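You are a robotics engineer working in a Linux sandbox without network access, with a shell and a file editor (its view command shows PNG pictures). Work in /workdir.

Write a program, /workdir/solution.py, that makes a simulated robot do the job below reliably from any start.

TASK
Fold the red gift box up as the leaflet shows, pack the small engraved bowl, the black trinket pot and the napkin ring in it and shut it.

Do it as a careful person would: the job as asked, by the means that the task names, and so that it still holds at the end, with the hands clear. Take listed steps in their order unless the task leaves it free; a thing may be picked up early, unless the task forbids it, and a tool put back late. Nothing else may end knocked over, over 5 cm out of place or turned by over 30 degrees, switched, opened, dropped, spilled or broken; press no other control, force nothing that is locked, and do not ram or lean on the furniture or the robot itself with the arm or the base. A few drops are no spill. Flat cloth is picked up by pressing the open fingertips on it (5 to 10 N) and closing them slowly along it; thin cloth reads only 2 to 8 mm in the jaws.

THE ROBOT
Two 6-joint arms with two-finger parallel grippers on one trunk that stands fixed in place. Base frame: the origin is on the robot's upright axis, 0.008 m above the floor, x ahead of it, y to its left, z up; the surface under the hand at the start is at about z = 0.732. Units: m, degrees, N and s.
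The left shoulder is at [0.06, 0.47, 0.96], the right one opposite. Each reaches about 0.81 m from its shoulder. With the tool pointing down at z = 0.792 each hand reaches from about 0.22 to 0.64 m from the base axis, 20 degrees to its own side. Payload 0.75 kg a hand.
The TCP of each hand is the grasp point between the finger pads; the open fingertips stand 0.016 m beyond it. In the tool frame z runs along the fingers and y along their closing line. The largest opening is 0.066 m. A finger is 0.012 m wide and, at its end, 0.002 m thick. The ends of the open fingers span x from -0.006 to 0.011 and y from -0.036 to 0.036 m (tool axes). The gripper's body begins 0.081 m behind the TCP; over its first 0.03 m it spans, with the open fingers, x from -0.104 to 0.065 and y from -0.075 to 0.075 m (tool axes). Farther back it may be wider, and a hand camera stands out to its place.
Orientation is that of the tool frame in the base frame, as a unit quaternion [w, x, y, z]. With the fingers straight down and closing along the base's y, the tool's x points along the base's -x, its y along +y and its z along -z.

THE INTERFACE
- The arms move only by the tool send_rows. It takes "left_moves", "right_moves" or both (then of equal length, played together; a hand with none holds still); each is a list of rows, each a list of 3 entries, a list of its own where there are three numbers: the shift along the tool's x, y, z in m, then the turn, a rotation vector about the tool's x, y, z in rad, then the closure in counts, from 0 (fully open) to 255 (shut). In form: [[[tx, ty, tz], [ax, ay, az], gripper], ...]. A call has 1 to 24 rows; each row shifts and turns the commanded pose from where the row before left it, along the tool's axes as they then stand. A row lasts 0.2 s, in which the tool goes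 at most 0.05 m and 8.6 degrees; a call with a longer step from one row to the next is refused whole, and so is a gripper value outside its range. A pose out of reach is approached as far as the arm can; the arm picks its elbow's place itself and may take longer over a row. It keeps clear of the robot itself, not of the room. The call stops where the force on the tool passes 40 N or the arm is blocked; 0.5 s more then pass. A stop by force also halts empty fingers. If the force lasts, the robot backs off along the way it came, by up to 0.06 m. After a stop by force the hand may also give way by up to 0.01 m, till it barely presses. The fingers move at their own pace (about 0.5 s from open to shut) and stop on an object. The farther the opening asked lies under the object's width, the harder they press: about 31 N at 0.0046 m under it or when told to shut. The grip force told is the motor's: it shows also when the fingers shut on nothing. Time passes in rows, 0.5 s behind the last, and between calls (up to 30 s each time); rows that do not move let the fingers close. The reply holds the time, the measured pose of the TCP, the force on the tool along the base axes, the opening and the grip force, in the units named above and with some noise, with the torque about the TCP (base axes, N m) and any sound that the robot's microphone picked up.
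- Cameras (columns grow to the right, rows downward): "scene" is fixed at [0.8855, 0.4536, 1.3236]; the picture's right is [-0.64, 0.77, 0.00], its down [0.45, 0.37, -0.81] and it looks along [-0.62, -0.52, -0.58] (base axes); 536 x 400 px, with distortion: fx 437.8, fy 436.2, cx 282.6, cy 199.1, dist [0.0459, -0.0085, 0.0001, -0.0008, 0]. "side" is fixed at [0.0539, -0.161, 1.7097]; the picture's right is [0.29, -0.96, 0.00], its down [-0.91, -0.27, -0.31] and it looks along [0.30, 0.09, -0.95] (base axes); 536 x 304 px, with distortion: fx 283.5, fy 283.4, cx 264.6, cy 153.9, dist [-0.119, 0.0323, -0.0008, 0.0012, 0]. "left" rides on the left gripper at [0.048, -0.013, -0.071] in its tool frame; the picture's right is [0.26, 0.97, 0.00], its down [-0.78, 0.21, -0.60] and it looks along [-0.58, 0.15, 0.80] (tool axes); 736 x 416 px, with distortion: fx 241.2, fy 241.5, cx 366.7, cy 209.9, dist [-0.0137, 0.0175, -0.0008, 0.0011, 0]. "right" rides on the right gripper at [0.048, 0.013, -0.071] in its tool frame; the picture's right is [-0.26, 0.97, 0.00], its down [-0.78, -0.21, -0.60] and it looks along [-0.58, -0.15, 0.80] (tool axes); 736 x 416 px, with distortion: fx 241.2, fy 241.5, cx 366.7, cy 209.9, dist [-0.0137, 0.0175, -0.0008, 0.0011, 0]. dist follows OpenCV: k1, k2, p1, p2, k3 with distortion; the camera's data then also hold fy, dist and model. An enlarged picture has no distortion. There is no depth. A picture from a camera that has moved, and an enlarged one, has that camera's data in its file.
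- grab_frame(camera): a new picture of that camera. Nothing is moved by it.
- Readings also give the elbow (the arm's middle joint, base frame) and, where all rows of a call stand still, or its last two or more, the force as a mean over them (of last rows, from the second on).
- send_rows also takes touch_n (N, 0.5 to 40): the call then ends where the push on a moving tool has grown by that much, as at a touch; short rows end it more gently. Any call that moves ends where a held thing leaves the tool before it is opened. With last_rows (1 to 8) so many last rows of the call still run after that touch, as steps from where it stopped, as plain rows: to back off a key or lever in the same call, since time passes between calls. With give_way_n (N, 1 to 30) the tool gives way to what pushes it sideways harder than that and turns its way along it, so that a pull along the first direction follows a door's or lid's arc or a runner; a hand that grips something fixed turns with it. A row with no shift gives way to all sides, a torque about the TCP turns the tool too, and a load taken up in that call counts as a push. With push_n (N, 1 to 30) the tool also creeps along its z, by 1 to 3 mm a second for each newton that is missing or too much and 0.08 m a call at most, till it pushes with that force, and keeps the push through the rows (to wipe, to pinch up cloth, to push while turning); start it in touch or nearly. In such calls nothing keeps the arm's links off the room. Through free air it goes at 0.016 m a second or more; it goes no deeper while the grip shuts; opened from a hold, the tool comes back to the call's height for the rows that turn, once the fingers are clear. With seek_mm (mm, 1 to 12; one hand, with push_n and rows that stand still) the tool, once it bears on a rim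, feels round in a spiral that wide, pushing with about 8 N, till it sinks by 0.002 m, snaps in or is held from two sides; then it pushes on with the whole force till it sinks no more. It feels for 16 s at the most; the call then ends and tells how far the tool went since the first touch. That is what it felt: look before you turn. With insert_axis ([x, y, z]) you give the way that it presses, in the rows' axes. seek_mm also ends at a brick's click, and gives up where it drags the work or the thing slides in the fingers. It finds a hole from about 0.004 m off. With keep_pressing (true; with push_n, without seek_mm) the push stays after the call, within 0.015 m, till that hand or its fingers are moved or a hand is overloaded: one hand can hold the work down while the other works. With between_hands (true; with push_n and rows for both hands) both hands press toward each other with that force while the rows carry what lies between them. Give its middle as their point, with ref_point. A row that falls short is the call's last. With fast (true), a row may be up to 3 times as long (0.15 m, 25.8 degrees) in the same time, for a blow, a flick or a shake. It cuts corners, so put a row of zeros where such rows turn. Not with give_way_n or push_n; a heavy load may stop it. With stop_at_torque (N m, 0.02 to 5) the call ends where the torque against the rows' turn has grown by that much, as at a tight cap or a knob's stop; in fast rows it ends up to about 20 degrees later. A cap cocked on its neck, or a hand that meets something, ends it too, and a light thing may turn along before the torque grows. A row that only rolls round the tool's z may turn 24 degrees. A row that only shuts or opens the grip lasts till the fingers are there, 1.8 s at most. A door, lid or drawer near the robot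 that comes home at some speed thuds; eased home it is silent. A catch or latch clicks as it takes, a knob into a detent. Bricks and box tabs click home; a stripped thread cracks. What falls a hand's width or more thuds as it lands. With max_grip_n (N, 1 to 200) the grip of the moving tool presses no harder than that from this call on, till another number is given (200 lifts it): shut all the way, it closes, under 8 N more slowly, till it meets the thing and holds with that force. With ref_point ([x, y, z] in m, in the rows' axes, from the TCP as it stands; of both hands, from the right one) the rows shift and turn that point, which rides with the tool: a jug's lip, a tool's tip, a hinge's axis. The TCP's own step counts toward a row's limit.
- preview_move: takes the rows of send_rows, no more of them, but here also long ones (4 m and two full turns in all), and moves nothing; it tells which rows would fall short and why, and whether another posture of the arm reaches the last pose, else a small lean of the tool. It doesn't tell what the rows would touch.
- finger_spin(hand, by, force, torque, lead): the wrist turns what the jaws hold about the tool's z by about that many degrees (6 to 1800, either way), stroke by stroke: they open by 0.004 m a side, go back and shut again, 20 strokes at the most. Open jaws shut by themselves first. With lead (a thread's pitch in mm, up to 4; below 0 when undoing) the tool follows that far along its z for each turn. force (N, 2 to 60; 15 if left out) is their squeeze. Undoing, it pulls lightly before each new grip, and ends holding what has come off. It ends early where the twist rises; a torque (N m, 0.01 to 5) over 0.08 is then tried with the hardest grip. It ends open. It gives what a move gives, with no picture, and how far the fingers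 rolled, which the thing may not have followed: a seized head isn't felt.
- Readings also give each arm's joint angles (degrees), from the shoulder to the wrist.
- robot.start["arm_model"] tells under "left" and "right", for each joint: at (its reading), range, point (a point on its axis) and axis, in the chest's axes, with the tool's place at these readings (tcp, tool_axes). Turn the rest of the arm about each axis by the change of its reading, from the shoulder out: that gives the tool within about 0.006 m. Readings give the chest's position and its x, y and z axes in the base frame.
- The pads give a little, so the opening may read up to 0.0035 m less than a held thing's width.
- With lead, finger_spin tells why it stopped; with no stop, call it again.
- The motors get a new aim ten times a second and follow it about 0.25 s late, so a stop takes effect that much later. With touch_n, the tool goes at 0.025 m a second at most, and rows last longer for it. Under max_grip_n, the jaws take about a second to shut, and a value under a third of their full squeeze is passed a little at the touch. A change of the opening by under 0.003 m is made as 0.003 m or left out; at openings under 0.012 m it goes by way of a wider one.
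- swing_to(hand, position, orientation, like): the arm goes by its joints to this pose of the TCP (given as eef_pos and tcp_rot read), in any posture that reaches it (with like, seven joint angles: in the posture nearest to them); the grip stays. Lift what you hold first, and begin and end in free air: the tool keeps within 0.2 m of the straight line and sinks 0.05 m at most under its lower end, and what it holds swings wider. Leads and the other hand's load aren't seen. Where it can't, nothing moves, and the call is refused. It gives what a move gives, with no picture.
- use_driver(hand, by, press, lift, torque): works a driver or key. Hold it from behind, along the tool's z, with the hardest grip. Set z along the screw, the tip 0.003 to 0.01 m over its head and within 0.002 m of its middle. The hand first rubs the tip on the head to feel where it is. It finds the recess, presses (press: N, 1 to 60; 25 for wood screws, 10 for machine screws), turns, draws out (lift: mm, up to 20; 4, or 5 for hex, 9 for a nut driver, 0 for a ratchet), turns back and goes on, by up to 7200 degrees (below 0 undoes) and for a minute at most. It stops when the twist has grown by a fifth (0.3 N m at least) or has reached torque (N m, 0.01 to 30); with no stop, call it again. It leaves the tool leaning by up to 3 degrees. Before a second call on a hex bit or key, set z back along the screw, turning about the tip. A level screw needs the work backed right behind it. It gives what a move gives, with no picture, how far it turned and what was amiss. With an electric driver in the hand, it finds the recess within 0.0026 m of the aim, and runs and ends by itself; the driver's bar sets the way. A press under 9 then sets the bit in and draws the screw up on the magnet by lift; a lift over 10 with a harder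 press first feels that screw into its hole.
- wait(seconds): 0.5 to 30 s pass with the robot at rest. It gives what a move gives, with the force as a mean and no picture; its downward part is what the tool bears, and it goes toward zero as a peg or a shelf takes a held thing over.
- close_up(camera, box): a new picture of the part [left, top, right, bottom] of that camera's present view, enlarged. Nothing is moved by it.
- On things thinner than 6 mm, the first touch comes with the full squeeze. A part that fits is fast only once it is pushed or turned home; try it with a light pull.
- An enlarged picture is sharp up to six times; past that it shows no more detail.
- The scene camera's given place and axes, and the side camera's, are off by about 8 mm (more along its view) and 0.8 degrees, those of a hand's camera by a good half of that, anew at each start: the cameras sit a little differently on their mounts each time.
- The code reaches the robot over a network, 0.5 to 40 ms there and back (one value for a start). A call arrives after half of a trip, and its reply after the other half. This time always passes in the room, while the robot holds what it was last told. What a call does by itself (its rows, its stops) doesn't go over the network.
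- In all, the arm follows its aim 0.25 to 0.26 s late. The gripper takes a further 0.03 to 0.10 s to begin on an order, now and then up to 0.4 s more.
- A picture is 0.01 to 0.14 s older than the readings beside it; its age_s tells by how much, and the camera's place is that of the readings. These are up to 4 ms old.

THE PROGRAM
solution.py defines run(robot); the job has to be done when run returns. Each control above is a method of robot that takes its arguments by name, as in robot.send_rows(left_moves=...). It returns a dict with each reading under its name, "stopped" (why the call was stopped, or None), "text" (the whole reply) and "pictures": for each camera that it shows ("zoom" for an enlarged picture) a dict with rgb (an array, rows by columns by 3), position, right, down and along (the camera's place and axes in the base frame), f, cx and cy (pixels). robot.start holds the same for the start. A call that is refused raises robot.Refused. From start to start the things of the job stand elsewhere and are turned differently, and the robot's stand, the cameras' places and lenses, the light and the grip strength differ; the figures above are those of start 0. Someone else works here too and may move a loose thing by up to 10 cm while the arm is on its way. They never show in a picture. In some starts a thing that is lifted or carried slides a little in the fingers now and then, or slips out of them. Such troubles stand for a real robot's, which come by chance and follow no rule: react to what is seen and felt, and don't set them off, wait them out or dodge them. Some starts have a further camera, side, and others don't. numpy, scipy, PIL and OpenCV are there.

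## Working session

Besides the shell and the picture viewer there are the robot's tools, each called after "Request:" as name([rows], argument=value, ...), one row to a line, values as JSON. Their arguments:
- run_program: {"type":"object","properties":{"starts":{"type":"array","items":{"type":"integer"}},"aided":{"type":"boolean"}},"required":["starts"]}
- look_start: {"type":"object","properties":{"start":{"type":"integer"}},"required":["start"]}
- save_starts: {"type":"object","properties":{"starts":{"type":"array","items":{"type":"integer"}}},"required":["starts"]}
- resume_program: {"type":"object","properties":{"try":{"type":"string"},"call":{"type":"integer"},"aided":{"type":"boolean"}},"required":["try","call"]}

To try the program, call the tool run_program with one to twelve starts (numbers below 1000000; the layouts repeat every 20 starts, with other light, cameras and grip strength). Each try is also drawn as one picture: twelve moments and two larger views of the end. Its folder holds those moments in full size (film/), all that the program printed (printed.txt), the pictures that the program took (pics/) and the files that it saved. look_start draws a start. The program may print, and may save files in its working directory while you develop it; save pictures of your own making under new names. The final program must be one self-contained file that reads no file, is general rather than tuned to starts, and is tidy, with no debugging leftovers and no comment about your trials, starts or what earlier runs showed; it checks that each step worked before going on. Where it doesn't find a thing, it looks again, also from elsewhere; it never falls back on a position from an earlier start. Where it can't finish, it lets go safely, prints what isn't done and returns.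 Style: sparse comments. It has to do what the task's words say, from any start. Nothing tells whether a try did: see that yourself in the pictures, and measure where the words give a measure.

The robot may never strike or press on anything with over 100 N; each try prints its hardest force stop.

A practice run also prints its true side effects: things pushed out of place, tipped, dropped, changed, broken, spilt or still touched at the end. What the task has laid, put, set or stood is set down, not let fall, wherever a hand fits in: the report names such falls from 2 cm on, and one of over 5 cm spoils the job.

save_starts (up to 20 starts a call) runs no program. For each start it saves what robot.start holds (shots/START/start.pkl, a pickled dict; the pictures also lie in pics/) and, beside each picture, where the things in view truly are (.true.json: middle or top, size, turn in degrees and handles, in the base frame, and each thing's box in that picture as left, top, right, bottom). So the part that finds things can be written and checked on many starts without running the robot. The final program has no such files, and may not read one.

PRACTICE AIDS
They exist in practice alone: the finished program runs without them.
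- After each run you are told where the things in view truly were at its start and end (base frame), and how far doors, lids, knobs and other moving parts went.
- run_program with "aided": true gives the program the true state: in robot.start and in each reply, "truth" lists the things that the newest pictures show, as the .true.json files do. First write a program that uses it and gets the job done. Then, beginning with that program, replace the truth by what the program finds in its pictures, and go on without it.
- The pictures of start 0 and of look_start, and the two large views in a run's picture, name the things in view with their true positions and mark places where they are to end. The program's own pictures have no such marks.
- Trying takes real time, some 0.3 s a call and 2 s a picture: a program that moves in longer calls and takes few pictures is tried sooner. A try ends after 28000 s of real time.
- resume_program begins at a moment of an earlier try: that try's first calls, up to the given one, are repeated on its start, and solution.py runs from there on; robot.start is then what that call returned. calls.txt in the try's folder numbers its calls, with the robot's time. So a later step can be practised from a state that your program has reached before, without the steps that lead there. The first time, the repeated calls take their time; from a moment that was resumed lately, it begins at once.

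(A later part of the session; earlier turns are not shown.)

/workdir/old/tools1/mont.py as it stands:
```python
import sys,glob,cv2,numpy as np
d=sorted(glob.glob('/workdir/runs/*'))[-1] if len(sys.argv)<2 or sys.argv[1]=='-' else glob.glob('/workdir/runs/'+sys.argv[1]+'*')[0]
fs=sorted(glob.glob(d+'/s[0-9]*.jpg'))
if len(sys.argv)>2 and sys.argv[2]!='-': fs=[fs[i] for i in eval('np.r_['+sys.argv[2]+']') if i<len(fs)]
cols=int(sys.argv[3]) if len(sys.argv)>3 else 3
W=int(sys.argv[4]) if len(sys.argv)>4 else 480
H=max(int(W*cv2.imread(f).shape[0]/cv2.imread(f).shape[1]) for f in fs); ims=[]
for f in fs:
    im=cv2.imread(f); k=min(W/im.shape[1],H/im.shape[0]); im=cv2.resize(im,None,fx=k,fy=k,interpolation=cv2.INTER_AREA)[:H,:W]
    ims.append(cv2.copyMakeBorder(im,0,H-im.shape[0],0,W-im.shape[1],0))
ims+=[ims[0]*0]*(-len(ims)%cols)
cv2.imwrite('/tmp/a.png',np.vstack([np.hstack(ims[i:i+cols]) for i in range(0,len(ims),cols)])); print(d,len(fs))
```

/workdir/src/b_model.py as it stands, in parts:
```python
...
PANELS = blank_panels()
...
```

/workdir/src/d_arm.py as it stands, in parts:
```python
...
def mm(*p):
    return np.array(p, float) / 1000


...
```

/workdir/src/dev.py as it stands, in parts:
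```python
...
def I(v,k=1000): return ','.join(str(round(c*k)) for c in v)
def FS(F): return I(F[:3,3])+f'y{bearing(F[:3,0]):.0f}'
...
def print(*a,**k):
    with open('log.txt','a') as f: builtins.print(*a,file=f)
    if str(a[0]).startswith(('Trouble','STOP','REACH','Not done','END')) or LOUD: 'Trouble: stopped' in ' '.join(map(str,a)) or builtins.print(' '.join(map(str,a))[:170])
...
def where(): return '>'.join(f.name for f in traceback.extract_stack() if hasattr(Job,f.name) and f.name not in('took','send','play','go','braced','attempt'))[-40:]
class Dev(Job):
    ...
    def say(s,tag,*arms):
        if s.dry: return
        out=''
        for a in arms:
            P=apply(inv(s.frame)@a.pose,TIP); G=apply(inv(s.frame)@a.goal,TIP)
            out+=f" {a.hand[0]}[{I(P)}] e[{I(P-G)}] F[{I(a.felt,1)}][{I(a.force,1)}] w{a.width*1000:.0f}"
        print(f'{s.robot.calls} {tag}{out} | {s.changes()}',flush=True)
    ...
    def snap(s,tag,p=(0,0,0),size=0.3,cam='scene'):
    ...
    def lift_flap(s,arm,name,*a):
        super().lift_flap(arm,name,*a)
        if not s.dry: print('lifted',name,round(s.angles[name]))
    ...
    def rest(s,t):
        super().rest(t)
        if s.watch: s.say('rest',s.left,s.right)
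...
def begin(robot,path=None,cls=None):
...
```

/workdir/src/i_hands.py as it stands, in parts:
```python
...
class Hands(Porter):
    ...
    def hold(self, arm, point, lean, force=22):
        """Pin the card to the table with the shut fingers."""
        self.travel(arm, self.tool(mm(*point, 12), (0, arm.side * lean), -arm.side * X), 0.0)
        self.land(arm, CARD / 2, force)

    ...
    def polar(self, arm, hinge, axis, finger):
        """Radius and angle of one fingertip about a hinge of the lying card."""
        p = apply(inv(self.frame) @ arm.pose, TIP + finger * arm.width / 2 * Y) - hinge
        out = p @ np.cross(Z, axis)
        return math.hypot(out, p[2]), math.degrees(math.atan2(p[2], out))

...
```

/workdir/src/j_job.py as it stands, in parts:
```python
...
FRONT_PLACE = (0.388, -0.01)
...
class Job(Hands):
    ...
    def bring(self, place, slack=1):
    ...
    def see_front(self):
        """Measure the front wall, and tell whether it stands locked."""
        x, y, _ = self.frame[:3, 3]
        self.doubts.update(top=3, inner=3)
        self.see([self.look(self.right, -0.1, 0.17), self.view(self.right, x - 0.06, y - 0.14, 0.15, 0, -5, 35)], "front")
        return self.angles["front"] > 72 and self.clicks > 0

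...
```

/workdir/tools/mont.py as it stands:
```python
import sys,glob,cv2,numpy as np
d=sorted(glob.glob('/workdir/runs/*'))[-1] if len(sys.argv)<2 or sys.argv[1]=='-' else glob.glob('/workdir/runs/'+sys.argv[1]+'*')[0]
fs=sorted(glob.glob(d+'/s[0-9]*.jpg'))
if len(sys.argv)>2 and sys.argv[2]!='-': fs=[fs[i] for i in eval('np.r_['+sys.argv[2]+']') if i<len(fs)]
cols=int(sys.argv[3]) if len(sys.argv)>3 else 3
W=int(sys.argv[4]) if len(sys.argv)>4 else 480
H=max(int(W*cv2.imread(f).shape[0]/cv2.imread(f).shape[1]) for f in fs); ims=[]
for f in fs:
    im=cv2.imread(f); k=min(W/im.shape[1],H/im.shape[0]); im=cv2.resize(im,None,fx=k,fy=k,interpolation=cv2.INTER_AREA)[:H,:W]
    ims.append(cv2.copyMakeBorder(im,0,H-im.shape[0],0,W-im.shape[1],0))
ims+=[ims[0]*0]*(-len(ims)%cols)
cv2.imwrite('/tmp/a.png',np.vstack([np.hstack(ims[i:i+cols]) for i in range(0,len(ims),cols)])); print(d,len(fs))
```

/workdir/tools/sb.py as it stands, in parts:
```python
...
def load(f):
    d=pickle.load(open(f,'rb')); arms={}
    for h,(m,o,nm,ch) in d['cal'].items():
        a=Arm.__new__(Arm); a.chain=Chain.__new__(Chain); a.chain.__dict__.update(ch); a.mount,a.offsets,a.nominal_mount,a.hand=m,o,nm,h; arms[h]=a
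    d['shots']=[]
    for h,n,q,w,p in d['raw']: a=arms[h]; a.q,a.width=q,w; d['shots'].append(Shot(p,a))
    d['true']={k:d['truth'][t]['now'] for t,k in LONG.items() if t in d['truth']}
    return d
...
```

View /workdir/runs/124_start726/film.png

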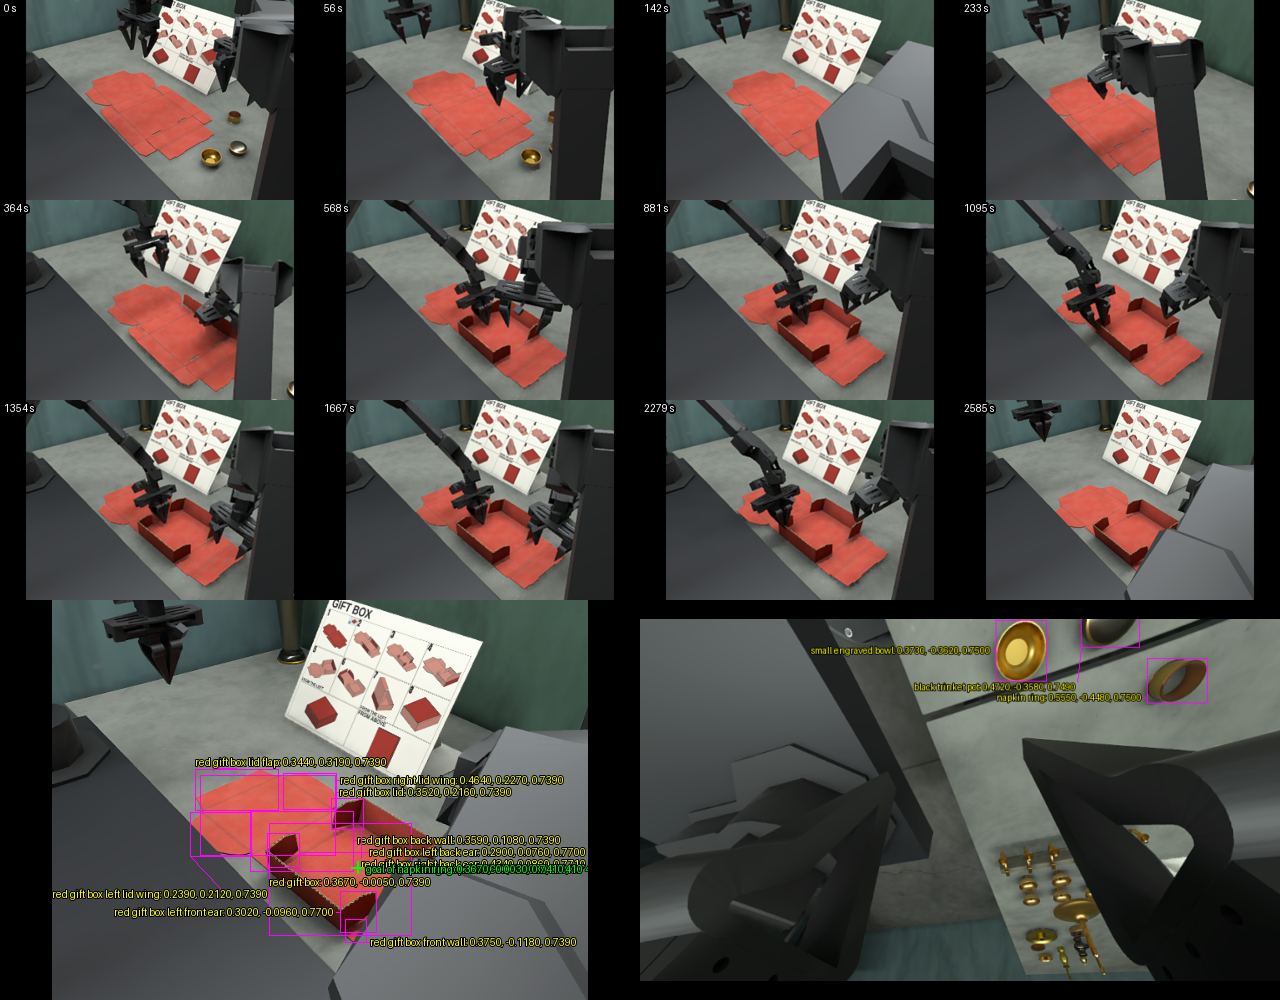

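```bash
cd /workdir; cat src/d_arm.py; cat > src/x.py <<'EOF'
from dev import *  # BUILD-DROP
class D(Dev):
    def braced(s,arm,steps):
        super().braced(arm,steps)
        if 'lift_flap' in where() and not s.dry:
            s.snap(s.robot.calls,mm(0,-170,15),0.16)
            _,hinge,axis,_=PANELS['inner']
            r,a=s.polar(arm,hinge,axis,-1)
            s.say(f'.r{r*1000:.0f} a{a:.0f} P{I(arm.press,1)}',arm)
def run(robot):
    s=begin(robot,'124_start726/07',D)
    s.see_front(); s.bring(FRONT_PLACE,1.5); s.hold(s.left,(0,60),26)
    for bite in (8,12):
        s.see_front(); s.lift_flap(s.right,'inner',0.0,0.0495,50,bite)
    s.see_front()
EOF
./bb
```

```text
from c_vision import *  # BUILD-DROP


TIP = np.array([0.0025, 0.0, 0.016])
OPEN = 0.066
WRIST, REACH = 0.2, 0.56
PLATE = np.array([0.165, np.inf, 0.83])
# Per joint: stiffness (N m per degree), friction's play (degrees), and play and sag per N m of weight borne.
STIFFNESS = np.array([3.0, 4.2, 3.5, 0.6, 0.8, 0.5])
PLAY = np.array([0.165, 0.46, 0.39, 0.17, 0.21, 0.22])
LOADED_PLAY = np.array([0, 0.1, 0, 0, 0, 0])
SAG = np.array([0, 0.21, 0.08, 0.5, 0.3, 0])


class Failed(Exception):
    pass


class Lost(Failed):
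    pass


def mm(*p):
    return np.array(p, float) / 1000


def leaning(dx, dy):
    """Direction of the fingers when the hand leans toward +x by dx and toward +y by dy degrees."""
    return -unit([math.tan(math.radians(dx)), math.tan(math.radians(dy)), 1])


def lowest(T, opening):
    """Height of the lowest corner of the fingertips."""
    return apply(T, [TIP + [x, y * opening / 2, 0] for x in (-0.005, 0.005) for y in (1, -1)])[:, 2].min()


def tool(tip, along, jaw, offset=0.0):
    """Tool pose with the fingers along `along`, closing along `jaw`, and the tip point `offset` up the jaw at `tip`."""
    z = unit(along)
    y = unit(jaw - z * (np.asarray(jaw) @ z))
    R = np.c_[np.cross(y, z), y, z]
    return pose(R, np.asarray(tip) - R @ (TIP + offset * Y))


def read_pose(reply, hand):
    w, x, y, z = reply[hand + "_tcp_rot"]
    return pose(Rotation.from_quat([x, y, z, w]).as_matrix(), reply[hand + "_eef_pos"])


class Arm:
    """One arm: the motors' readings, their calibration and the pose last commanded."""

    def __init__(self, start, hand):
        self.hand, self.side = hand, 1 if hand == "left" else -1
        self.chain = Chain(start["arm_model"][hand], np.array(start["chest position"]))
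        self.shoulder = self.chain.point[1]
        self.offsets = np.zeros(6)
        self.nominal_mount = inv(self.chain.tool) @ camera_reading(start["pictures"][hand])
        self.mount = self.nominal_mount.copy()
        self.update(start)
        self.command, self.adrift = read_pose(start, hand), True
        self.opening = OPEN
        self.relax()

    def relax(self):
        """Aim at where the hand is, with no force."""
        self.aim, self.lead, self.press, self.weight = self.q.copy(), np.zeros(6), np.zeros(3), np.zeros(3)

    def update(self, reply):
        joints = np.array(reply[self.hand + "_joint angles"], float)[self.chain.real]
        self.q = self.chain.ik(read_pose(reply, self.hand), joints)[0]
        self.width = reply[self.hand + "_width"]
        self.force = np.array(reply[self.hand + "_force"])

    @property
    def pose(self):
        return self.chain.fk(self.q + self.offsets)

    @property
    def goal(self):
        return self.chain.fk(self.aim + self.offsets)

    def joints(self, T, seed=None):
        q, ok = self.chain.ik(T, (self.aim if seed is None else seed) + self.offsets)
        return q - self.offsets, ok and q[2] > 17

    def stretch(self, T):
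        return np.linalg.norm(apply(T, -WRIST * Z) - self.shoulder)

    def posture(self, T):
        """The joints for T with the wrist bent down and rolled least from where it is, or None."""
        way = T[:3, 3] - self.shoulder
        waist = self.aim[0] + self.chain.axis[0, 2] * bearing(way, apply(self.goal, -WRIST * Z) - self.shoulder)
        ends = [self.joints(T, np.r_[waist, self.aim[1:3], 0, 70, roll]) for roll in (-120, 0, 120)]
        ends = [q for q, ok in ends if ok and q[4] > 10 and abs(q[5]) < 172]
        return min(ends, key=lambda q: abs(q[5] - self.aim[5]), default=None)

    def loads(self, q):
        """Joint torques from the arm's weight, and per newton pushed at the fingertip."""
        T, points, axes = self.chain.links(q)
        elbow, wrist = points[2], points[4]
        masses = [(1, 0.8, 0.7 * elbow + 0.3 * points[1]), (2, 0.32, 0.65 * elbow + 0.35 * wrist),
                  (3, 0.41, 0.15 * elbow + 0.85 * wrist), (4, 0.12, wrist + 0.045 * T[:3, 2]),
                  (5, 0.6, apply(T, [-0.012, 0, -0.1]))]
        weight = sum(9.81 * mass * (np.cross(Z, place - points) * axes).sum(1) * (np.arange(6) <= link)
                     for link, mass, place in masses)
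        return weight, np.cross(axes, apply(T, TIP) - points)

    def lead_to(self, T, force):
        """The command that brings the tool to T, each joint led through its friction, and presses with `force`."""
        q, ok = self.joints(T)
        if not ok:
            raise Failed(f"the {self.hand} arm can't reach {np.round(T[:3, 3], 3)}")
        self.lead = np.clip(self.lead + (q - self.aim) / 0.08, -1, 1)
        self.aim = q
        weight, levers = self.loads(q)
        return self.chain.fk(q + self.lead * (PLAY + LOADED_PLAY * np.abs(weight)) - SAG * weight
                             + levers @ force / STIFFNESS)

    @property
    def felt(self):
        """The force that the fingertip exerts, from how far the joints trail their command."""
        weight, levers = self.loads(self.q)
        trail = self.chain.ik(self.command, self.q)[0] - self.q + SAG * weight
        play = PLAY + LOADED_PLAY * np.abs(weight)
        return np.linalg.lstsq(levers / (STIFFNESS * play)[:, None], trail / play, rcond=None)[0]


class Step:
    """A waypoint of one hand; what is left out stays as it was."""

    def __init__(self, T=None, opening=None, force=None, speed=0.025):
        self.T, self.opening, self.force, self.speed = T, opening, force, speed


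class Mover:
    def __init__(self, robot):
        self.robot = robot
        self.arms = {hand: Arm(robot.start, hand) for hand in HANDS}
        self.left, self.right = self.arms.values()
        self.clicks = 0

    def other(self, arm):
        return self.right if arm is self.left else self.left

    def took(self, reply):
        self.reply = reply
        self.clicks += reply["text"].count("click")
        for arm in self.arms.values():
            arm.update(reply)
            if reply["stopped"] or "out of reach" in reply["text"]:
                arm.command, arm.adrift = read_pose(reply, arm.hand), True
        return reply

    def swing(self, arm, T):
        """Go by the joints, after which the commanded pose is known again."""
        q, _ = arm.joints(T, arm.q)
        command = arm.chain.fk(q)
        x, y, z, w = Rotation.from_matrix(command[:3, :3]).as_quat()
        like = np.zeros(7)
        like[arm.chain.real] = q
        self.took(self.robot.swing_to(hand=arm.hand, position=command[:3, 3].tolist(), orientation=[w, x, y, z],
                                      like=like.tolist()))
        arm.command, arm.adrift = command, False
        arm.relax()

    def play(self, plans, carrying=False):
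        """Run the hands through their lists of steps, side by side."""
        try:
            track = list(self.commands(plans))
            while track:
                track = self.send(track)
                stop = self.reply["stopped"]
                if stop and (carrying or "left the tool" not in stop) or "out of reach" in self.reply["text"]:
                    raise Failed(stop or "a pose was out of reach")
        except Failed:
            for arm in plans:
                arm.relax()
            raise

    def commands(self, plans):
        for i in range(max(map(len, plans.values()))):
            legs = {}
            for arm, steps in plans.items():
                step = steps[i] if i < len(steps) else Step()
                start = arm.goal
                legs[arm] = (start, start if step.T is None else step.T, arm.opening,
                             arm.opening if step.opening is None else step.opening, arm.press,
                             arm.press if step.force is None else np.asarray(step.force, float), step.speed)
            count = max(max(1, math.ceil(gap(a, b)[0] / speed), math.ceil(gap(a, b)[1] / min(7, 500 * speed)))
                        for a, b, *_, speed in legs.values())
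            for s in np.arange(1, count + 1) / count:
                row = {arm: (arm.command, arm.opening) for arm in self.arms.values()}
                for arm, (a, b, open0, open1, press0, press1, _) in legs.items():
                    arm.opening, arm.press = open0 + s * (open1 - open0), press0 + s * (press1 - press0)
                    row[arm] = arm.lead_to(between(a, b, s), arm.press), arm.opening
                yield row

    def send(self, track):
        """Send as much of a track of commands as one call takes, and return the part that didn't run."""
        rows, done, counts = {arm: [] for arm in track[0]}, 0, []
        while done < len(track) and len(counts) < 24:
            counts.append(done)
            ways = [gap(arm.command, T) for arm, (T, _) in track[done].items()]
            parts = max(math.ceil(max(distance / 0.049, angle / 8.4, 1e-9)) for distance, angle in ways)
            for arm, (T, opening) in track[done].items():
                there = between(arm.command, T, 1 / parts)
                row, arm.command = inv(arm.command) @ there, there
                rows[arm].append([row[:3, 3].tolist(), rotvec(row[:3, :3]).tolist(), round(255 * (1 - opening / OPEN))])
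            done += parts == 1
        reply = self.took(self.robot.send_rows(**{arm.hand + "_moves": r for arm, r in rows.items()}))
        row = re.search(r"row (\d+)", reply["stopped"] or "")
        return track[counts[int(row[1]) - 1] if row else done:]

    def go(self, arm, *steps, carrying=False):
        self.play({arm: [s if isinstance(s, Step) else Step(s) for s in steps]}, carrying)

    def grip(self, arm, opening, most=200):
        arm.opening = opening
        row = [[0, 0, 0], [0, 0, 0], round(255 * (1 - opening / OPEN))]
        self.took(self.robot.send_rows(**{arm.hand + "_moves": [row] * 2}, max_grip_n=most))

    def rest(self, seconds):
        self.took(self.robot.wait(seconds=seconds))

    def shot(self, arm):
        return Shot(self.robot.grab_frame(camera=arm.hand)["pictures"][arm.hand], arm)
```

Request:
resume_program(try="124_start726", call=255, aided=true)

```text
start 726: the simulator could not run this start; take another
```

```bash
cd /workdir; ls -t runs | head -5; sed -n '250,260p' runs/124_start726/calls.txt | cut -c1-150; df -h . | tail -1; python3 -c "import ast;ast.parse(open('solution.py').read());print('ok')"
```

```text
124_start726
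124_start724
124_start727
123_start724
123_start727
250 487.5 s send_rows
251 494.0 s wait
252 495.9 s send_rows
253 498.4 s send_rows
254 498.5 s grab_frame
255 500.1 s send_rows
256 501.7 s send_rows
257 501.7 s grab_frame
258 506.9 s send_rows
259 506.9 s grab_frame
260 512.6 s send_rows
/dev/vda        252G   17G   65G  20% /
ok
```

Request:
resume_program(try="124_start726", call=255, aided=true)

```text
start 726: the program ran to its end; ended at 593 s after 66 calls; force stops 0; side effects: bx box is still touched; picture: runs/126_start726/film.png
truly, at the start (base frame, m): red gift box middle [0.381, 0.123, 0.739], turned -1.0 degrees; small engraved bowl middle [0.375, -0.149, 0.75], turned -117.0 degrees; red gift box inside top [0.381, 0.125, 0.741], turned -1.0 degrees; black trinket pot middle [0.471, -0.169, 0.749], turned 127.0 degrees; napkin ring middle [0.579, -0.065, 0.75], turned -116.0 degrees; red gift box left side middle [0.257, 0.125, 0.739], turned to 0.0 degrees (shut 90.0, open 0.0); red gift box front wall middle [0.379, 0.01, 0.739], turned to -0.0 degrees (shut 90.0, open 0.0); red gift box back wall middle [0.382, 0.237, 0.739], turned to -0.0 degrees (shut 90.0, open 0.0); red gift box left front ear middle [0.256, 0.012, 0.739], turned to -0.0 degrees (shut 90.0, open 0.0); red gift box left back ear middle [0.259, 0.237, 0.739], turned to 0.0 degrees (shut 90.0, open 0.0); red gift box wall top middle [0.379, -0.02, 0.739], turned to -0.0 degrees (shut 90.0, open 0.0); red gift box inner wall middle [0.379, -0.049, 0.739], turned to -0.0 degrees (shut 90.0, open 0.0); red gift box right side middle [0.504, 0.122, 0.739], turned to 0.0 degrees (shut 90.0, open 0.0); red gift box right front ear middle [0.502, 0.01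, 0.739], turned to -0.0 degrees (shut 90.0, open 0.0); red gift box right back ear middle [0.505, 0.235, 0.739], turned to 0.0 degrees (shut 90.0, open 0.0); red gift box lid middle [0.383, 0.345, 0.739], turned to 0.0 degrees (shut 90.0, open 0.0)
truly, at the end (base frame, m): red gift box middle [0.381, -0.003, 0.739], turned 3.0 degrees; small engraved bowl middle [0.373, -0.362, 0.75], turned -119.0 degrees; red gift box inside top [0.381, -0.002, 0.741], turned 3.0 degrees; black trinket pot middle [0.472, -0.358, 0.749], turned 128.0 degrees; napkin ring middle [0.555, -0.448, 0.75], turned -115.0 degrees; red gift box back wall middle [0.375, 0.11, 0.739], turned to 0.0 degrees (shut 90.0, open 0.0); red gift box left back ear middle [0.308, 0.078, 0.767], turned to 85.7 degrees (shut 90.0, open 0.0); red gift box right back ear middle [0.45, 0.086, 0.771], turned to 85.2 degrees (shut 90.0, open 0.0); red gift box left side middle [0.283, -0.008, 0.766], turned to 86.4 degrees (shut 90.0, open 0.0); red gift box right side middle [0.483, 0.002, 0.765], turned to 77.7 degrees (shut 90.0, open 0.0); red gift box left front ear middle [0.316, -0.093, 0.767], turned to 84.4 degrees (shut 90.0, open 0.0); red gift box lid middle [0.37, 0.218, 0.739], turned to -0.0 degrees (shut 90.0, open 0.0); red gift box right front ear middle [0.459, -0.084, 0.771], turned to 87.0 degrees (shut 90.0, open 0.0); red gift box inner wall middle [0.39, -0.174, 0.75], turned to 10.9 degrees (shut 90.0, open 0.0); red gift box front wall middle [0.387, -0.117, 0.74], turned to 0.7 degrees (shut 90.0, open 0.0); red gift box wall top middle [0.388, -0.146, 0.74], turned to 8.4 degrees (shut 90.0, open 0.0)
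truly, parts that move: red gift box left side turns from 90 (shut) to 0 (open) degrees: 0 at the start, 0 to 146 on the way, 86.4 at the end; red gift box front wall turns from 90 (shut) to 0 (open) degrees: -0 at the start, -0 to 7.3 on the way, 0.7 at the end; red gift box back wall turns from 90 (shut) to 0 (open) degrees: -0 at the start, -0.6 to 0.2 on the way, 0 at the end; red gift box left front ear turns from 90 (shut) to 0 (open) degrees: -0 at the start, -27.3 to 144 on the way, 84.4 at the end; red gift box left back ear turns from 90 (shut) to 0 (open) degrees: 0 at the start, -27.2 to 146.1 on the way, 85.7 at the end; red gift box wall top turns from 90 (shut) to 0 (open) degrees: -0 at the start, -0 to 22.1 on the way, 8.4 at the end; red gift box inner wall turns from 90 (shut) to 0 (open) degrees: -0 at the start, -0 to 28.4 on the way, 10.9 at the end; red gift box right side turns from 90 (shut) to 0 (open) degrees: 0 at the start, 0 to 143.6 on the way, 77.7 at the end
```

```bash
cd /workdir; cut -c1-200 runs/126_start726/log.txt; python3 tools/mont.py 126 0:12 4 400
```

```text
259 see 0.95 369,-6,739y-1 F-1 T2 I4 | bowl=373,-362,750 box=365,-3,739y0 fBE=85 fFE=87 fS=78 nBE=86 nFE=84 nS=83 pot=472,-358,749 ring=555,-448,750
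263 see 0.92 369,-6,739y-1 I4 | 
271 see 0.92 382,-9,739y0 I5 | box=378,-6,739y1 nS=86
277 see 0.93 382,-9,739y0 F1 T3 I-3 | 
281 .r50 a-3 P0,10,-7 r[-1,-163,0] e[-1,0,-1] F[0,8,-6][-6,-15,9] w66 | 
283 .r50 a-3 P0,10,0 r[0,-163,0] e[0,0,0] F[0,9,-2][-7,-17,2] w66 | 
285 .r50 a1 P0,10,-1 r[0,-163,4] e[0,0,-3] F[0,7,2][-2,-14,-4] w66 | F=2 box=379,-6,739y1
287 .r50 a10 P0,10,-3 r[0,-162,12] e[0,-1,-3] F[-1,7,4][-3,-16,-4] w66 | F=3 I=3 T=3
289 .r50 a15 P1,11,-5 r[1,-162,16] e[1,-3,-6] F[-2,6,4][-4,-16,-3] w66 | I=5 T=5
291 .r50 a24 P2,11,-7 r[2,-159,23] e[2,-4,-6] F[-1,6,4][-6,-16,-1] w66 | F=0 I=12 T=12
293 .r50 a31 P3,10,-9 r[2,-156,29] e[2,-6,-7] F[0,6,0][-5,-16,-1] w66 | I=15 T=16 box=379,-6,739y2
295 .r50 a39 P3,8,-10 r[2,-152,34] e[2,-8,-7] F[-1,5,5][-4,-14,0] w66 | I=18 T=20
297 .r50 a47 P3,6,-11 r[2,-148,39] e[2,-10,-6] F[-1,5,2][-10,-17,7] w66 | I=24 T=22
299 .r50 a52 P4,4,-11 r[3,-144,42] e[3,-14,-7] F[0,5,3][-12,-19,10] w66 | I=28 box=379,-5,739y2
301 .r66 a52 P0,0,0 r[1,-153,55] e[1,-1,3] F[1,2,-5][6,6,-2] w66 | I=8 T=6
lifted inner 21
305 see 0.91 384,-9,739y1 F0 T1 I14 | 
309 .r46 a-3 P0,14,-7 r[-3,-159,1] e[-3,4,0] F[1,10,-6][-12,-22,8] w66 | 
311 .r45 a-3 P0,14,0 r[-1,-159,1] e[-1,4,0] F[1,11,-3][-8,-22,4] w66 | I=9 box=380,-5,739y2
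313 .r42 a9 P0,14,-1 r[3,-155,10] e[3,4,3] F[-2,8,5][-7,-20,1] w66 | I=15 T=10 box=381,-4,739y3
315 .r29 a38 P1,17,-5 r[3,-137,23] e[3,20,8] F[0,4,-1][0,-4,-2] w66 | F=7 I=24 T=19
317 .r60 a10 P0,0,0 r[1,-173,14] e[1,-1,3] F[3,2,-10][5,5,-3] w66 | F=1 I=11 T=8
lifted inner 0
321 see 0.89 386,-7,739y2 F1 T3 I15 | box=381,-3,739y3
/workdir/runs/126_start726 12
```

View /tmp/a.png

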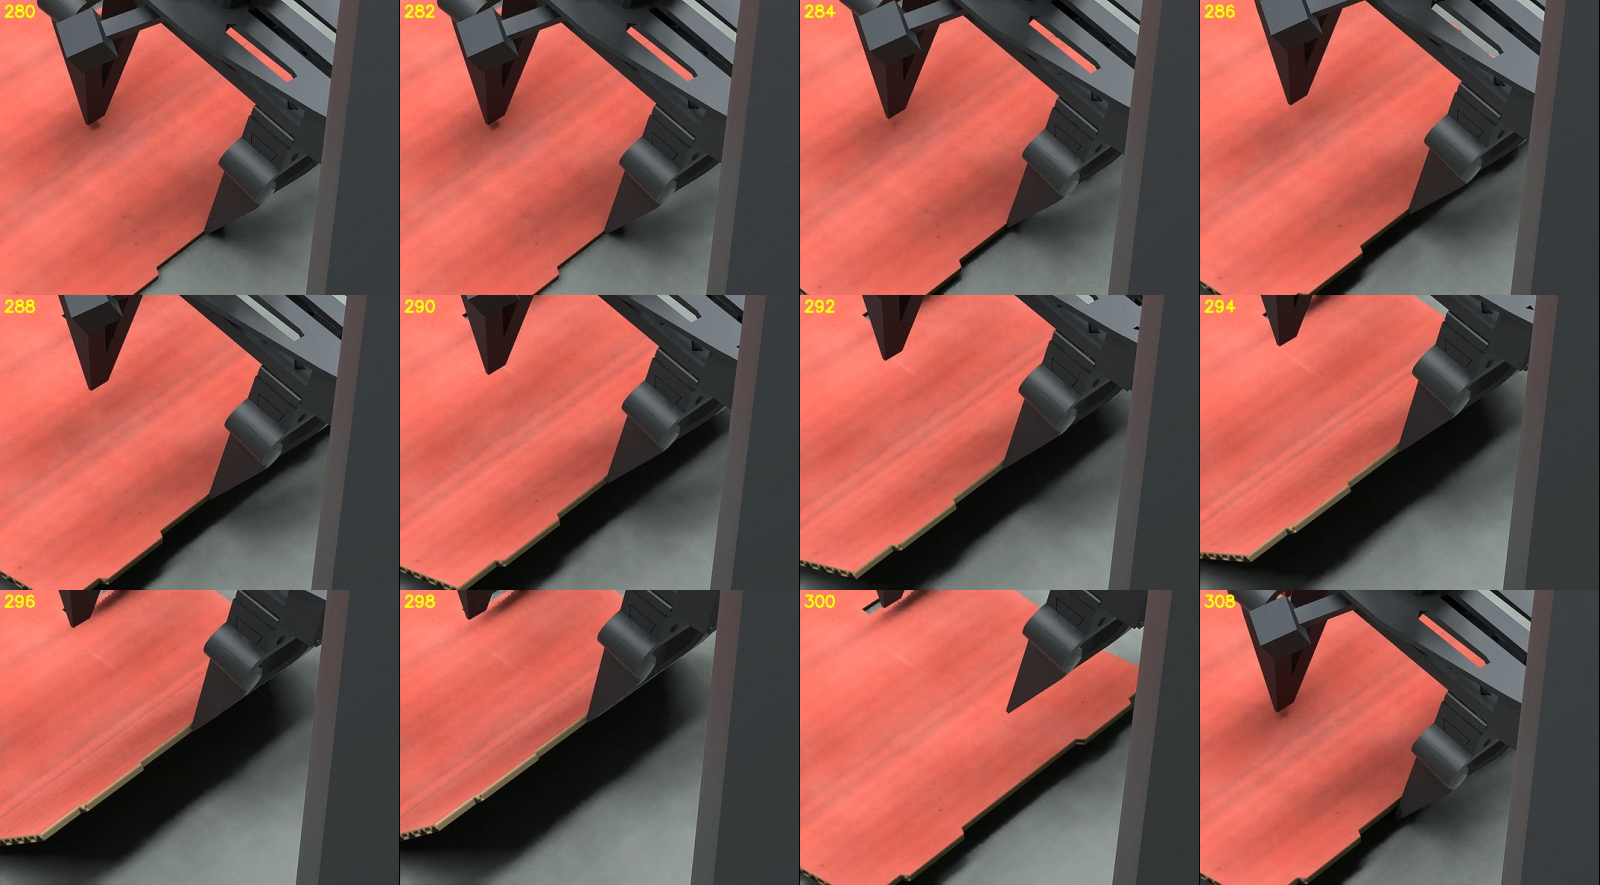

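```bash
cd /workdir; sed -n '276,294p' runs/124_start726/calls.txt | tr '\n' ';'; echo; sed -n '617,641p' runs/124_start726/calls.txt | tr '\n' ';'; cat > src/x.py <<'EOF'
from dev import *  # BUILD-DROP
def run(robot):
    s=begin(robot,'124_start726/07')
    s.frame=pickle.load(open('/workdir/runs/124_start726/see277.pkl','rb'))['frame']
    s.rest(0.5)
    _,hinge,axis,_=PANELS['inner']
    r,a=s.polar(s.right,hinge,axis,-1)
    s.snap('a',mm(0,-150,25),0.16); s.snap('b',mm(0,-100,45),0.4); s.snap('r',cam='right'); s.snap('l',cam='left')
    s.say(f'.r{r*1000:.0f} a{a:.0f} {FS(s.frame)}',s.right,s.left)
EOF
./bb
```

```text
276 538.1 s send_rows;277 538.1 s grab_frame;278 542.4 s send_rows;279 544.2 s send_rows;280 546.1 s send_rows;281 547.8 s send_rows;282 549.6 s send_rows;283 550.7 s send_rows;284 551.8 s send_rows;285 553.1 s send_rows;286 554.2 s send_rows;287 555.3 s send_rows;288 556.5 s send_rows;289 558.0 s send_rows;290 562.6 s send_rows;291 562.6 s grab_frame;292 567.7 s send_rows;293 567.8 s grab_frame;294 572.3 s send_rows;
617 1422.0 s grab_frame;618 1427.2 s send_rows;619 1427.2 s grab_frame;620 1431.0 s send_rows;621 1432.7 s send_rows;622 1433.4 s send_rows;623 1434.2 s send_rows;624 1436.1 s send_rows;625 1437.8 s send_rows;626 1440.2 s send_rows;627 1441.3 s send_rows;628 1442.4 s send_rows;629 1443.5 s send_rows;630 1444.7 s send_rows;631 1445.8 s send_rows;632 1447.1 s send_rows;633 1448.2 s send_rows;634 1449.4 s send_rows;635 1452.9 s send_rows;636 1457.9 s send_rows;637 1457.9 s grab_frame;638 1463.1 s send_rows;639 1463.1 s grab_frame;640 1466.9 s send_rows;641 1468.6 s send_rows;
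```

Request:
resume_program(try="124_start726", call=288, aided=true)

```text
start 726: the program ran to its end; ended at 558 s after 5 calls; force stops 0; side effects: bx box is still touched; picture: runs/127_start726/film.png
truly, at the start (base frame, m): red gift box middle [0.381, 0.123, 0.739], turned -1.0 degrees; small engraved bowl middle [0.375, -0.149, 0.75], turned -117.0 degrees; red gift box inside top [0.381, 0.125, 0.741], turned -1.0 degrees; black trinket pot middle [0.471, -0.169, 0.749], turned 127.0 degrees; napkin ring middle [0.579, -0.065, 0.75], turned -116.0 degrees; red gift box left side middle [0.257, 0.125, 0.739], turned to 0.0 degrees (shut 90.0, open 0.0); red gift box front wall middle [0.379, 0.01, 0.739], turned to -0.0 degrees (shut 90.0, open 0.0); red gift box back wall middle [0.382, 0.237, 0.739], turned to -0.0 degrees (shut 90.0, open 0.0); red gift box left front ear middle [0.256, 0.012, 0.739], turned to -0.0 degrees (shut 90.0, open 0.0); red gift box left back ear middle [0.259, 0.237, 0.739], turned to 0.0 degrees (shut 90.0, open 0.0); red gift box wall top middle [0.379, -0.02, 0.739], turned to -0.0 degrees (shut 90.0, open 0.0); red gift box inner wall middle [0.379, -0.049, 0.739], turned to -0.0 degrees (shut 90.0, open 0.0); red gift box right side middle [0.504, 0.122, 0.739], turned to 0.0 degrees (shut 90.0, open 0.0); red gift box right front ear middle [0.502, 0.01, 0.739], turned to -0.0 degrees (shut 90.0, open 0.0); red gift box right back ear middle [0.505, 0.235, 0.739], turned to 0.0 degrees (shut 90.0, open 0.0); red gift box lid middle [0.383, 0.345, 0.739], turned to 0.0 degrees (shut 90.0, open 0.0)
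truly, at the end (base frame, m): red gift box middle [0.379, -0.006, 0.739], turned 1.0 degrees; small engraved bowl middle [0.373, -0.362, 0.75], turned -119.0 degrees; red gift box inside top [0.379, -0.004, 0.741], turned 1.0 degrees; black trinket pot middle [0.472, -0.358, 0.749], turned 128.0 degrees; red gift box back wall middle [0.377, 0.107, 0.739], turned to 0.0 degrees (shut 90.0, open 0.0); red gift box wall top middle [0.383, -0.149, 0.739], turned to 4.2 degrees (shut 90.0, open 0.0); red gift box front wall middle [0.382, -0.119, 0.739], turned to -0.0 degrees (shut 90.0, open 0.0); red gift box inner wall middle [0.384, -0.178, 0.741], turned to -1.5 degrees (shut 90.0, open 0.0); red gift box left back ear middle [0.308, 0.078, 0.767], turned to 85.7 degrees (shut 90.0, open 0.0); red gift box right back ear middle [0.451, 0.082, 0.771], turned to 85.2 degrees (shut 90.0, open 0.0); red gift box right front ear middle [0.455, -0.089, 0.771], turned to 87.0 degrees (shut 90.0, open 0.0); red gift box left front ear middle [0.313, -0.094, 0.767], turned to 84.4 degrees (shut 90.0, open 0.0); red gift box left side middle [0.281, -0.008, 0.766], turned to 86.5 degrees (shut 90.0, open 0.0); red gift box right side middle [0.482, -0.003, 0.765], turned to 77.7 degrees (shut 90.0, open 0.0); red gift box lid middle [0.374, 0.215, 0.739], turned to -0.0 degrees (shut 90.0, open 0.0); red gift box left lid wing middle [0.261, 0.216, 0.739], turned to 0.1 degrees (shut 90.0, open 0.0)
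truly, parts that move: red gift box left side turns from 90 (shut) to 0 (open) degrees: 0 at the start, 0 to 89.6 on the way, 86.5 at the end; red gift box front wall turns from 90 (shut) to 0 (open) degrees: -0 at the start, -0 to 3.1 on the way, -0 at the end; red gift box back wall turns from 90 (shut) to 0 (open) degrees: -0 at the start, -0.1 to 0.1 on the way, 0 at the end; red gift box left front ear turns from 90 (shut) to 0 (open) degrees: -0 at the start, -0 to 84.4 on the way, 84.4 at the end; red gift box left back ear turns from 90 (shut) to 0 (open) degrees: 0 at the start, 0 to 85.8 on the way, 85.7 at the end; red gift box wall top turns from 90 (shut) to 0 (open) degrees: -0 at the start, -0 to 16.6 on the way, 4.2 at the end; red gift box inner wall turns from 90 (shut) to 0 (open) degrees: -0 at the start, -1.5 to 14.7 on the way, -1.5 at the end; red gift box right side turns from 90 (shut) to 0 (open) degrees: 0 at the start, 0 to 77.7 on the way, 77.7 at the end
```

```bash
cd /workdir; cut -c1-200 runs/127_start726/log.txt; python3 tools/mont.py 127 0:4 2 700
```

```text
260 .r44 a57 382,-9,739y-0 r[2,-137,41] e[15,-51,-108] F[-43,-1,117][-5,-5,1] w66 l[-1,57,3] e[12,12,-20] F[-5,-10,-1][2,4,26] w0 | I=-2 T=4 bowl=373,-362,750 box=379,-6,739y1 fBE=85 fFE=87 fS=78 nBE=
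/workdir/runs/127_start726 4
```

View /tmp/a.png

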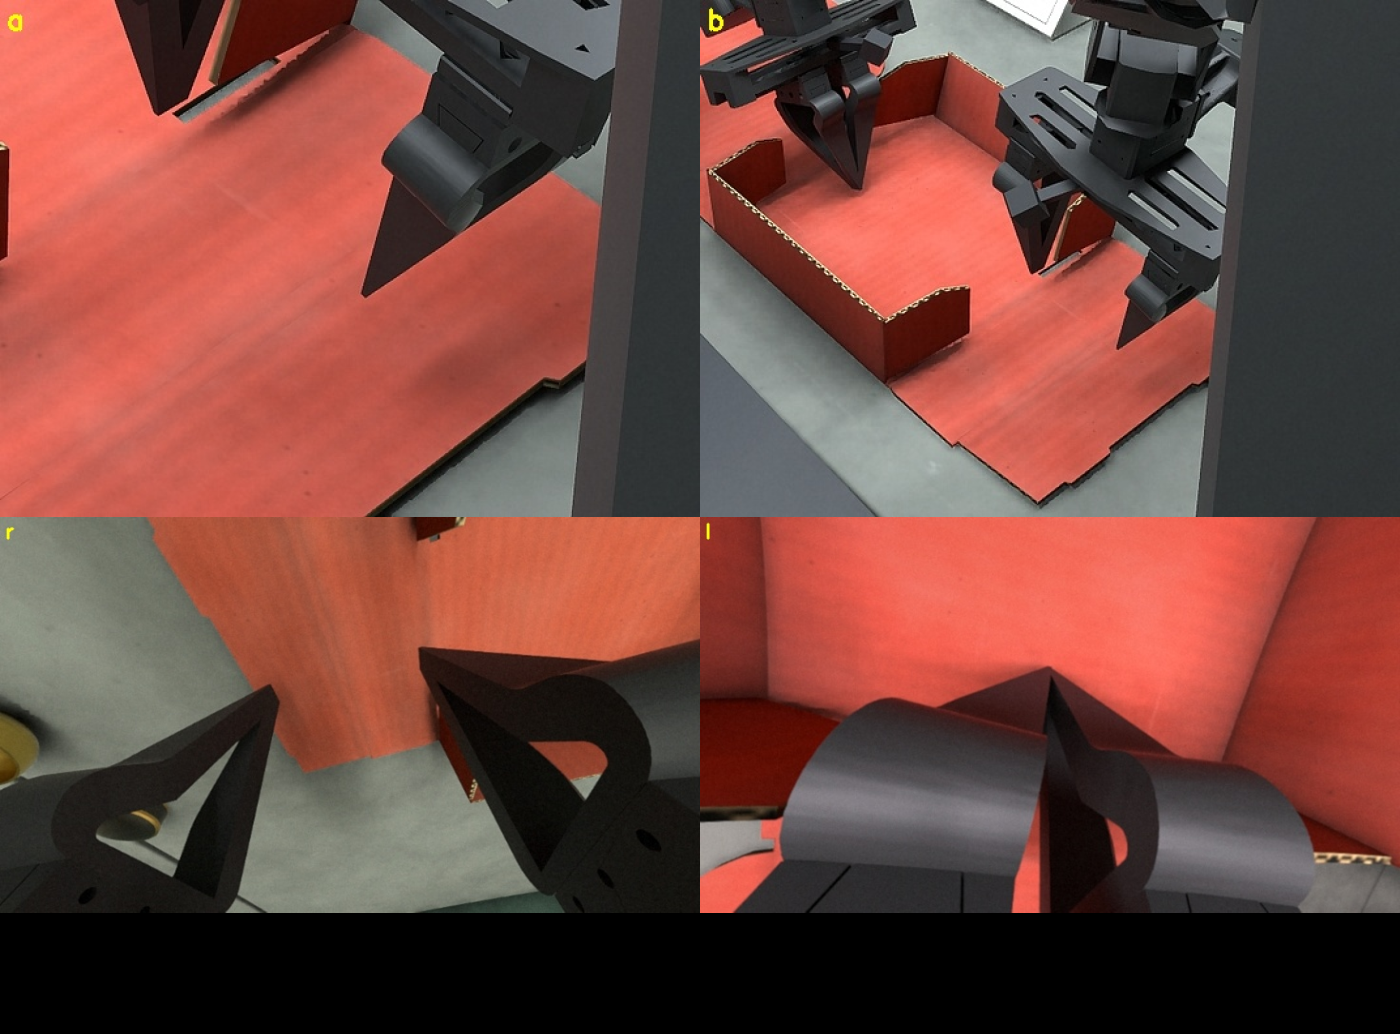

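```bash
cd /workdir; sed -i 's/see277/see619/' src/x.py; ./bb
```

```text
(no output)
```

Request:
resume_program(try="124_start726", call=628, aided=true)

```text
start 726: the program ran to its end; ended at 1444 s after 5 calls; force stops 0; side effects: bx box is still touched; picture: runs/128_start726/film.png
truly, at the start (base frame, m): red gift box middle [0.381, 0.123, 0.739], turned -1.0 degrees; small engraved bowl middle [0.375, -0.149, 0.75], turned -117.0 degrees; red gift box inside top [0.381, 0.125, 0.741], turned -1.0 degrees; black trinket pot middle [0.471, -0.169, 0.749], turned 127.0 degrees; napkin ring middle [0.579, -0.065, 0.75], turned -116.0 degrees; red gift box left side middle [0.257, 0.125, 0.739], turned to 0.0 degrees (shut 90.0, open 0.0); red gift box front wall middle [0.379, 0.01, 0.739], turned to -0.0 degrees (shut 90.0, open 0.0); red gift box back wall middle [0.382, 0.237, 0.739], turned to -0.0 degrees (shut 90.0, open 0.0); red gift box left front ear middle [0.256, 0.012, 0.739], turned to -0.0 degrees (shut 90.0, open 0.0); red gift box left back ear middle [0.259, 0.237, 0.739], turned to 0.0 degrees (shut 90.0, open 0.0); red gift box wall top middle [0.379, -0.02, 0.739], turned to -0.0 degrees (shut 90.0, open 0.0); red gift box inner wall middle [0.379, -0.049, 0.739], turned to -0.0 degrees (shut 90.0, open 0.0); red gift box right side middle [0.504, 0.122, 0.739], turned to 0.0 degrees (shut 90.0, open 0.0); red gift box right front ear middle [0.502, 0.01, 0.739], turned to -0.0 degrees (shut 90.0, open 0.0); red gift box right back ear middle [0.505, 0.235, 0.739], turned to 0.0 degrees (shut 90.0, open 0.0); red gift box lid middle [0.383, 0.345, 0.739], turned to 0.0 degrees (shut 90.0, open 0.0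)
truly, at the end (base frame, m): red gift box middle [0.379, -0.001, 0.739], turned 3.0 degrees; small engraved bowl middle [0.373, -0.362, 0.75], turned -119.0 degrees; red gift box inside top [0.379, 0.001, 0.741], turned 3.0 degrees; black trinket pot middle [0.472, -0.358, 0.749], turned 128.0 degrees; red gift box back wall middle [0.374, 0.112, 0.739], turned to 0.0 degrees (shut 90.0, open 0.0); red gift box inner wall middle [0.387, -0.173, 0.742], turned to -0.6 degrees (shut 90.0, open 0.0); red gift box wall top middle [0.386, -0.144, 0.74], turned to 4.9 degrees (shut 90.0, open 0.0); red gift box left back ear middle [0.307, 0.081, 0.768], turned to 85.4 degrees (shut 90.0, open 0.0); red gift box right back ear middle [0.449, 0.088, 0.771], turned to 84.9 degrees (shut 90.0, open 0.0); red gift box front wall middle [0.384, -0.114, 0.739], turned to 0.0 degrees (shut 90.0, open 0.0); red gift box right front ear middle [0.456, -0.083, 0.771], turned to 86.6 degrees (shut 90.0, open 0.0); red gift box left front ear middle [0.314, -0.09, 0.768], turned to 84.0 degrees (shut 90.0, open 0.0); red gift box left side middle [0.281, -0.005, 0.766], turned to 86.4 degrees (shut 90.0, open 0.0); red gift box right side middle [0.481, 0.003, 0.765], turned to 77.6 degrees (shut 90.0, open 0.0); red gift box lid middle [0.37, 0.22, 0.739], turned to -0.0 degrees (shut 90.0, open 0.0); red gift box left lid wing middle [0.257, 0.218, 0.739], turned to 0.0 degrees (shut 90.0, open 0.0)
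truly, parts that move: red gift box left side turns from 90 (shut) to 0 (open) degrees: 0 at the start, 0 to 88.5 on the way, 86.4 at the end; red gift box front wall turns from 90 (shut) to 0 (open) degrees: -0 at the start, -0 to 3.4 on the way, 0 at the end; red gift box back wall turns from 90 (shut) to 0 (open) degrees: -0 at the start, -1.3 to 0.1 on the way, 0 at the end; red gift box left front ear turns from 90 (shut) to 0 (open) degrees: -0 at the start, -0 to 84.4 on the way, 84 at the end; red gift box left back ear turns from 90 (shut) to 0 (open) degrees: 0 at the start, 0 to 85.7 on the way, 85.4 at the end; red gift box wall top turns from 90 (shut) to 0 (open) degrees: -0 at the start, -0 to 19.4 on the way, 4.9 at the end; red gift box inner wall turns from 90 (shut) to 0 (open) degrees: -0 at the start, -1.7 to 11.1 on the way, -0.6 at the end; red gift box right side turns from 90 (shut) to 0 (open) degrees: 0 at the start, 0 to 77.7 on the way, 77.6 at the end
```

```bash
cd /workdir; cut -c1-200 runs/128_start726/log.txt; python3 tools/mont.py 128 0:3 3 520
```

```text
260 .r66 a31 383,-4,739y2 r[1,-171,38] e[18,-79,-110] F[-59,-13,172][-2,-1,-4] w66 l[-6,66,3] e[8,27,-20] F[-13,0,29][6,4,18] w0 | I=-1 T=5 bowl=373,-362,750 box=379,-1,739y3 fBE=85 fFE=87 fS=78 nBE=8
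/workdir/runs/128_start726 3
```

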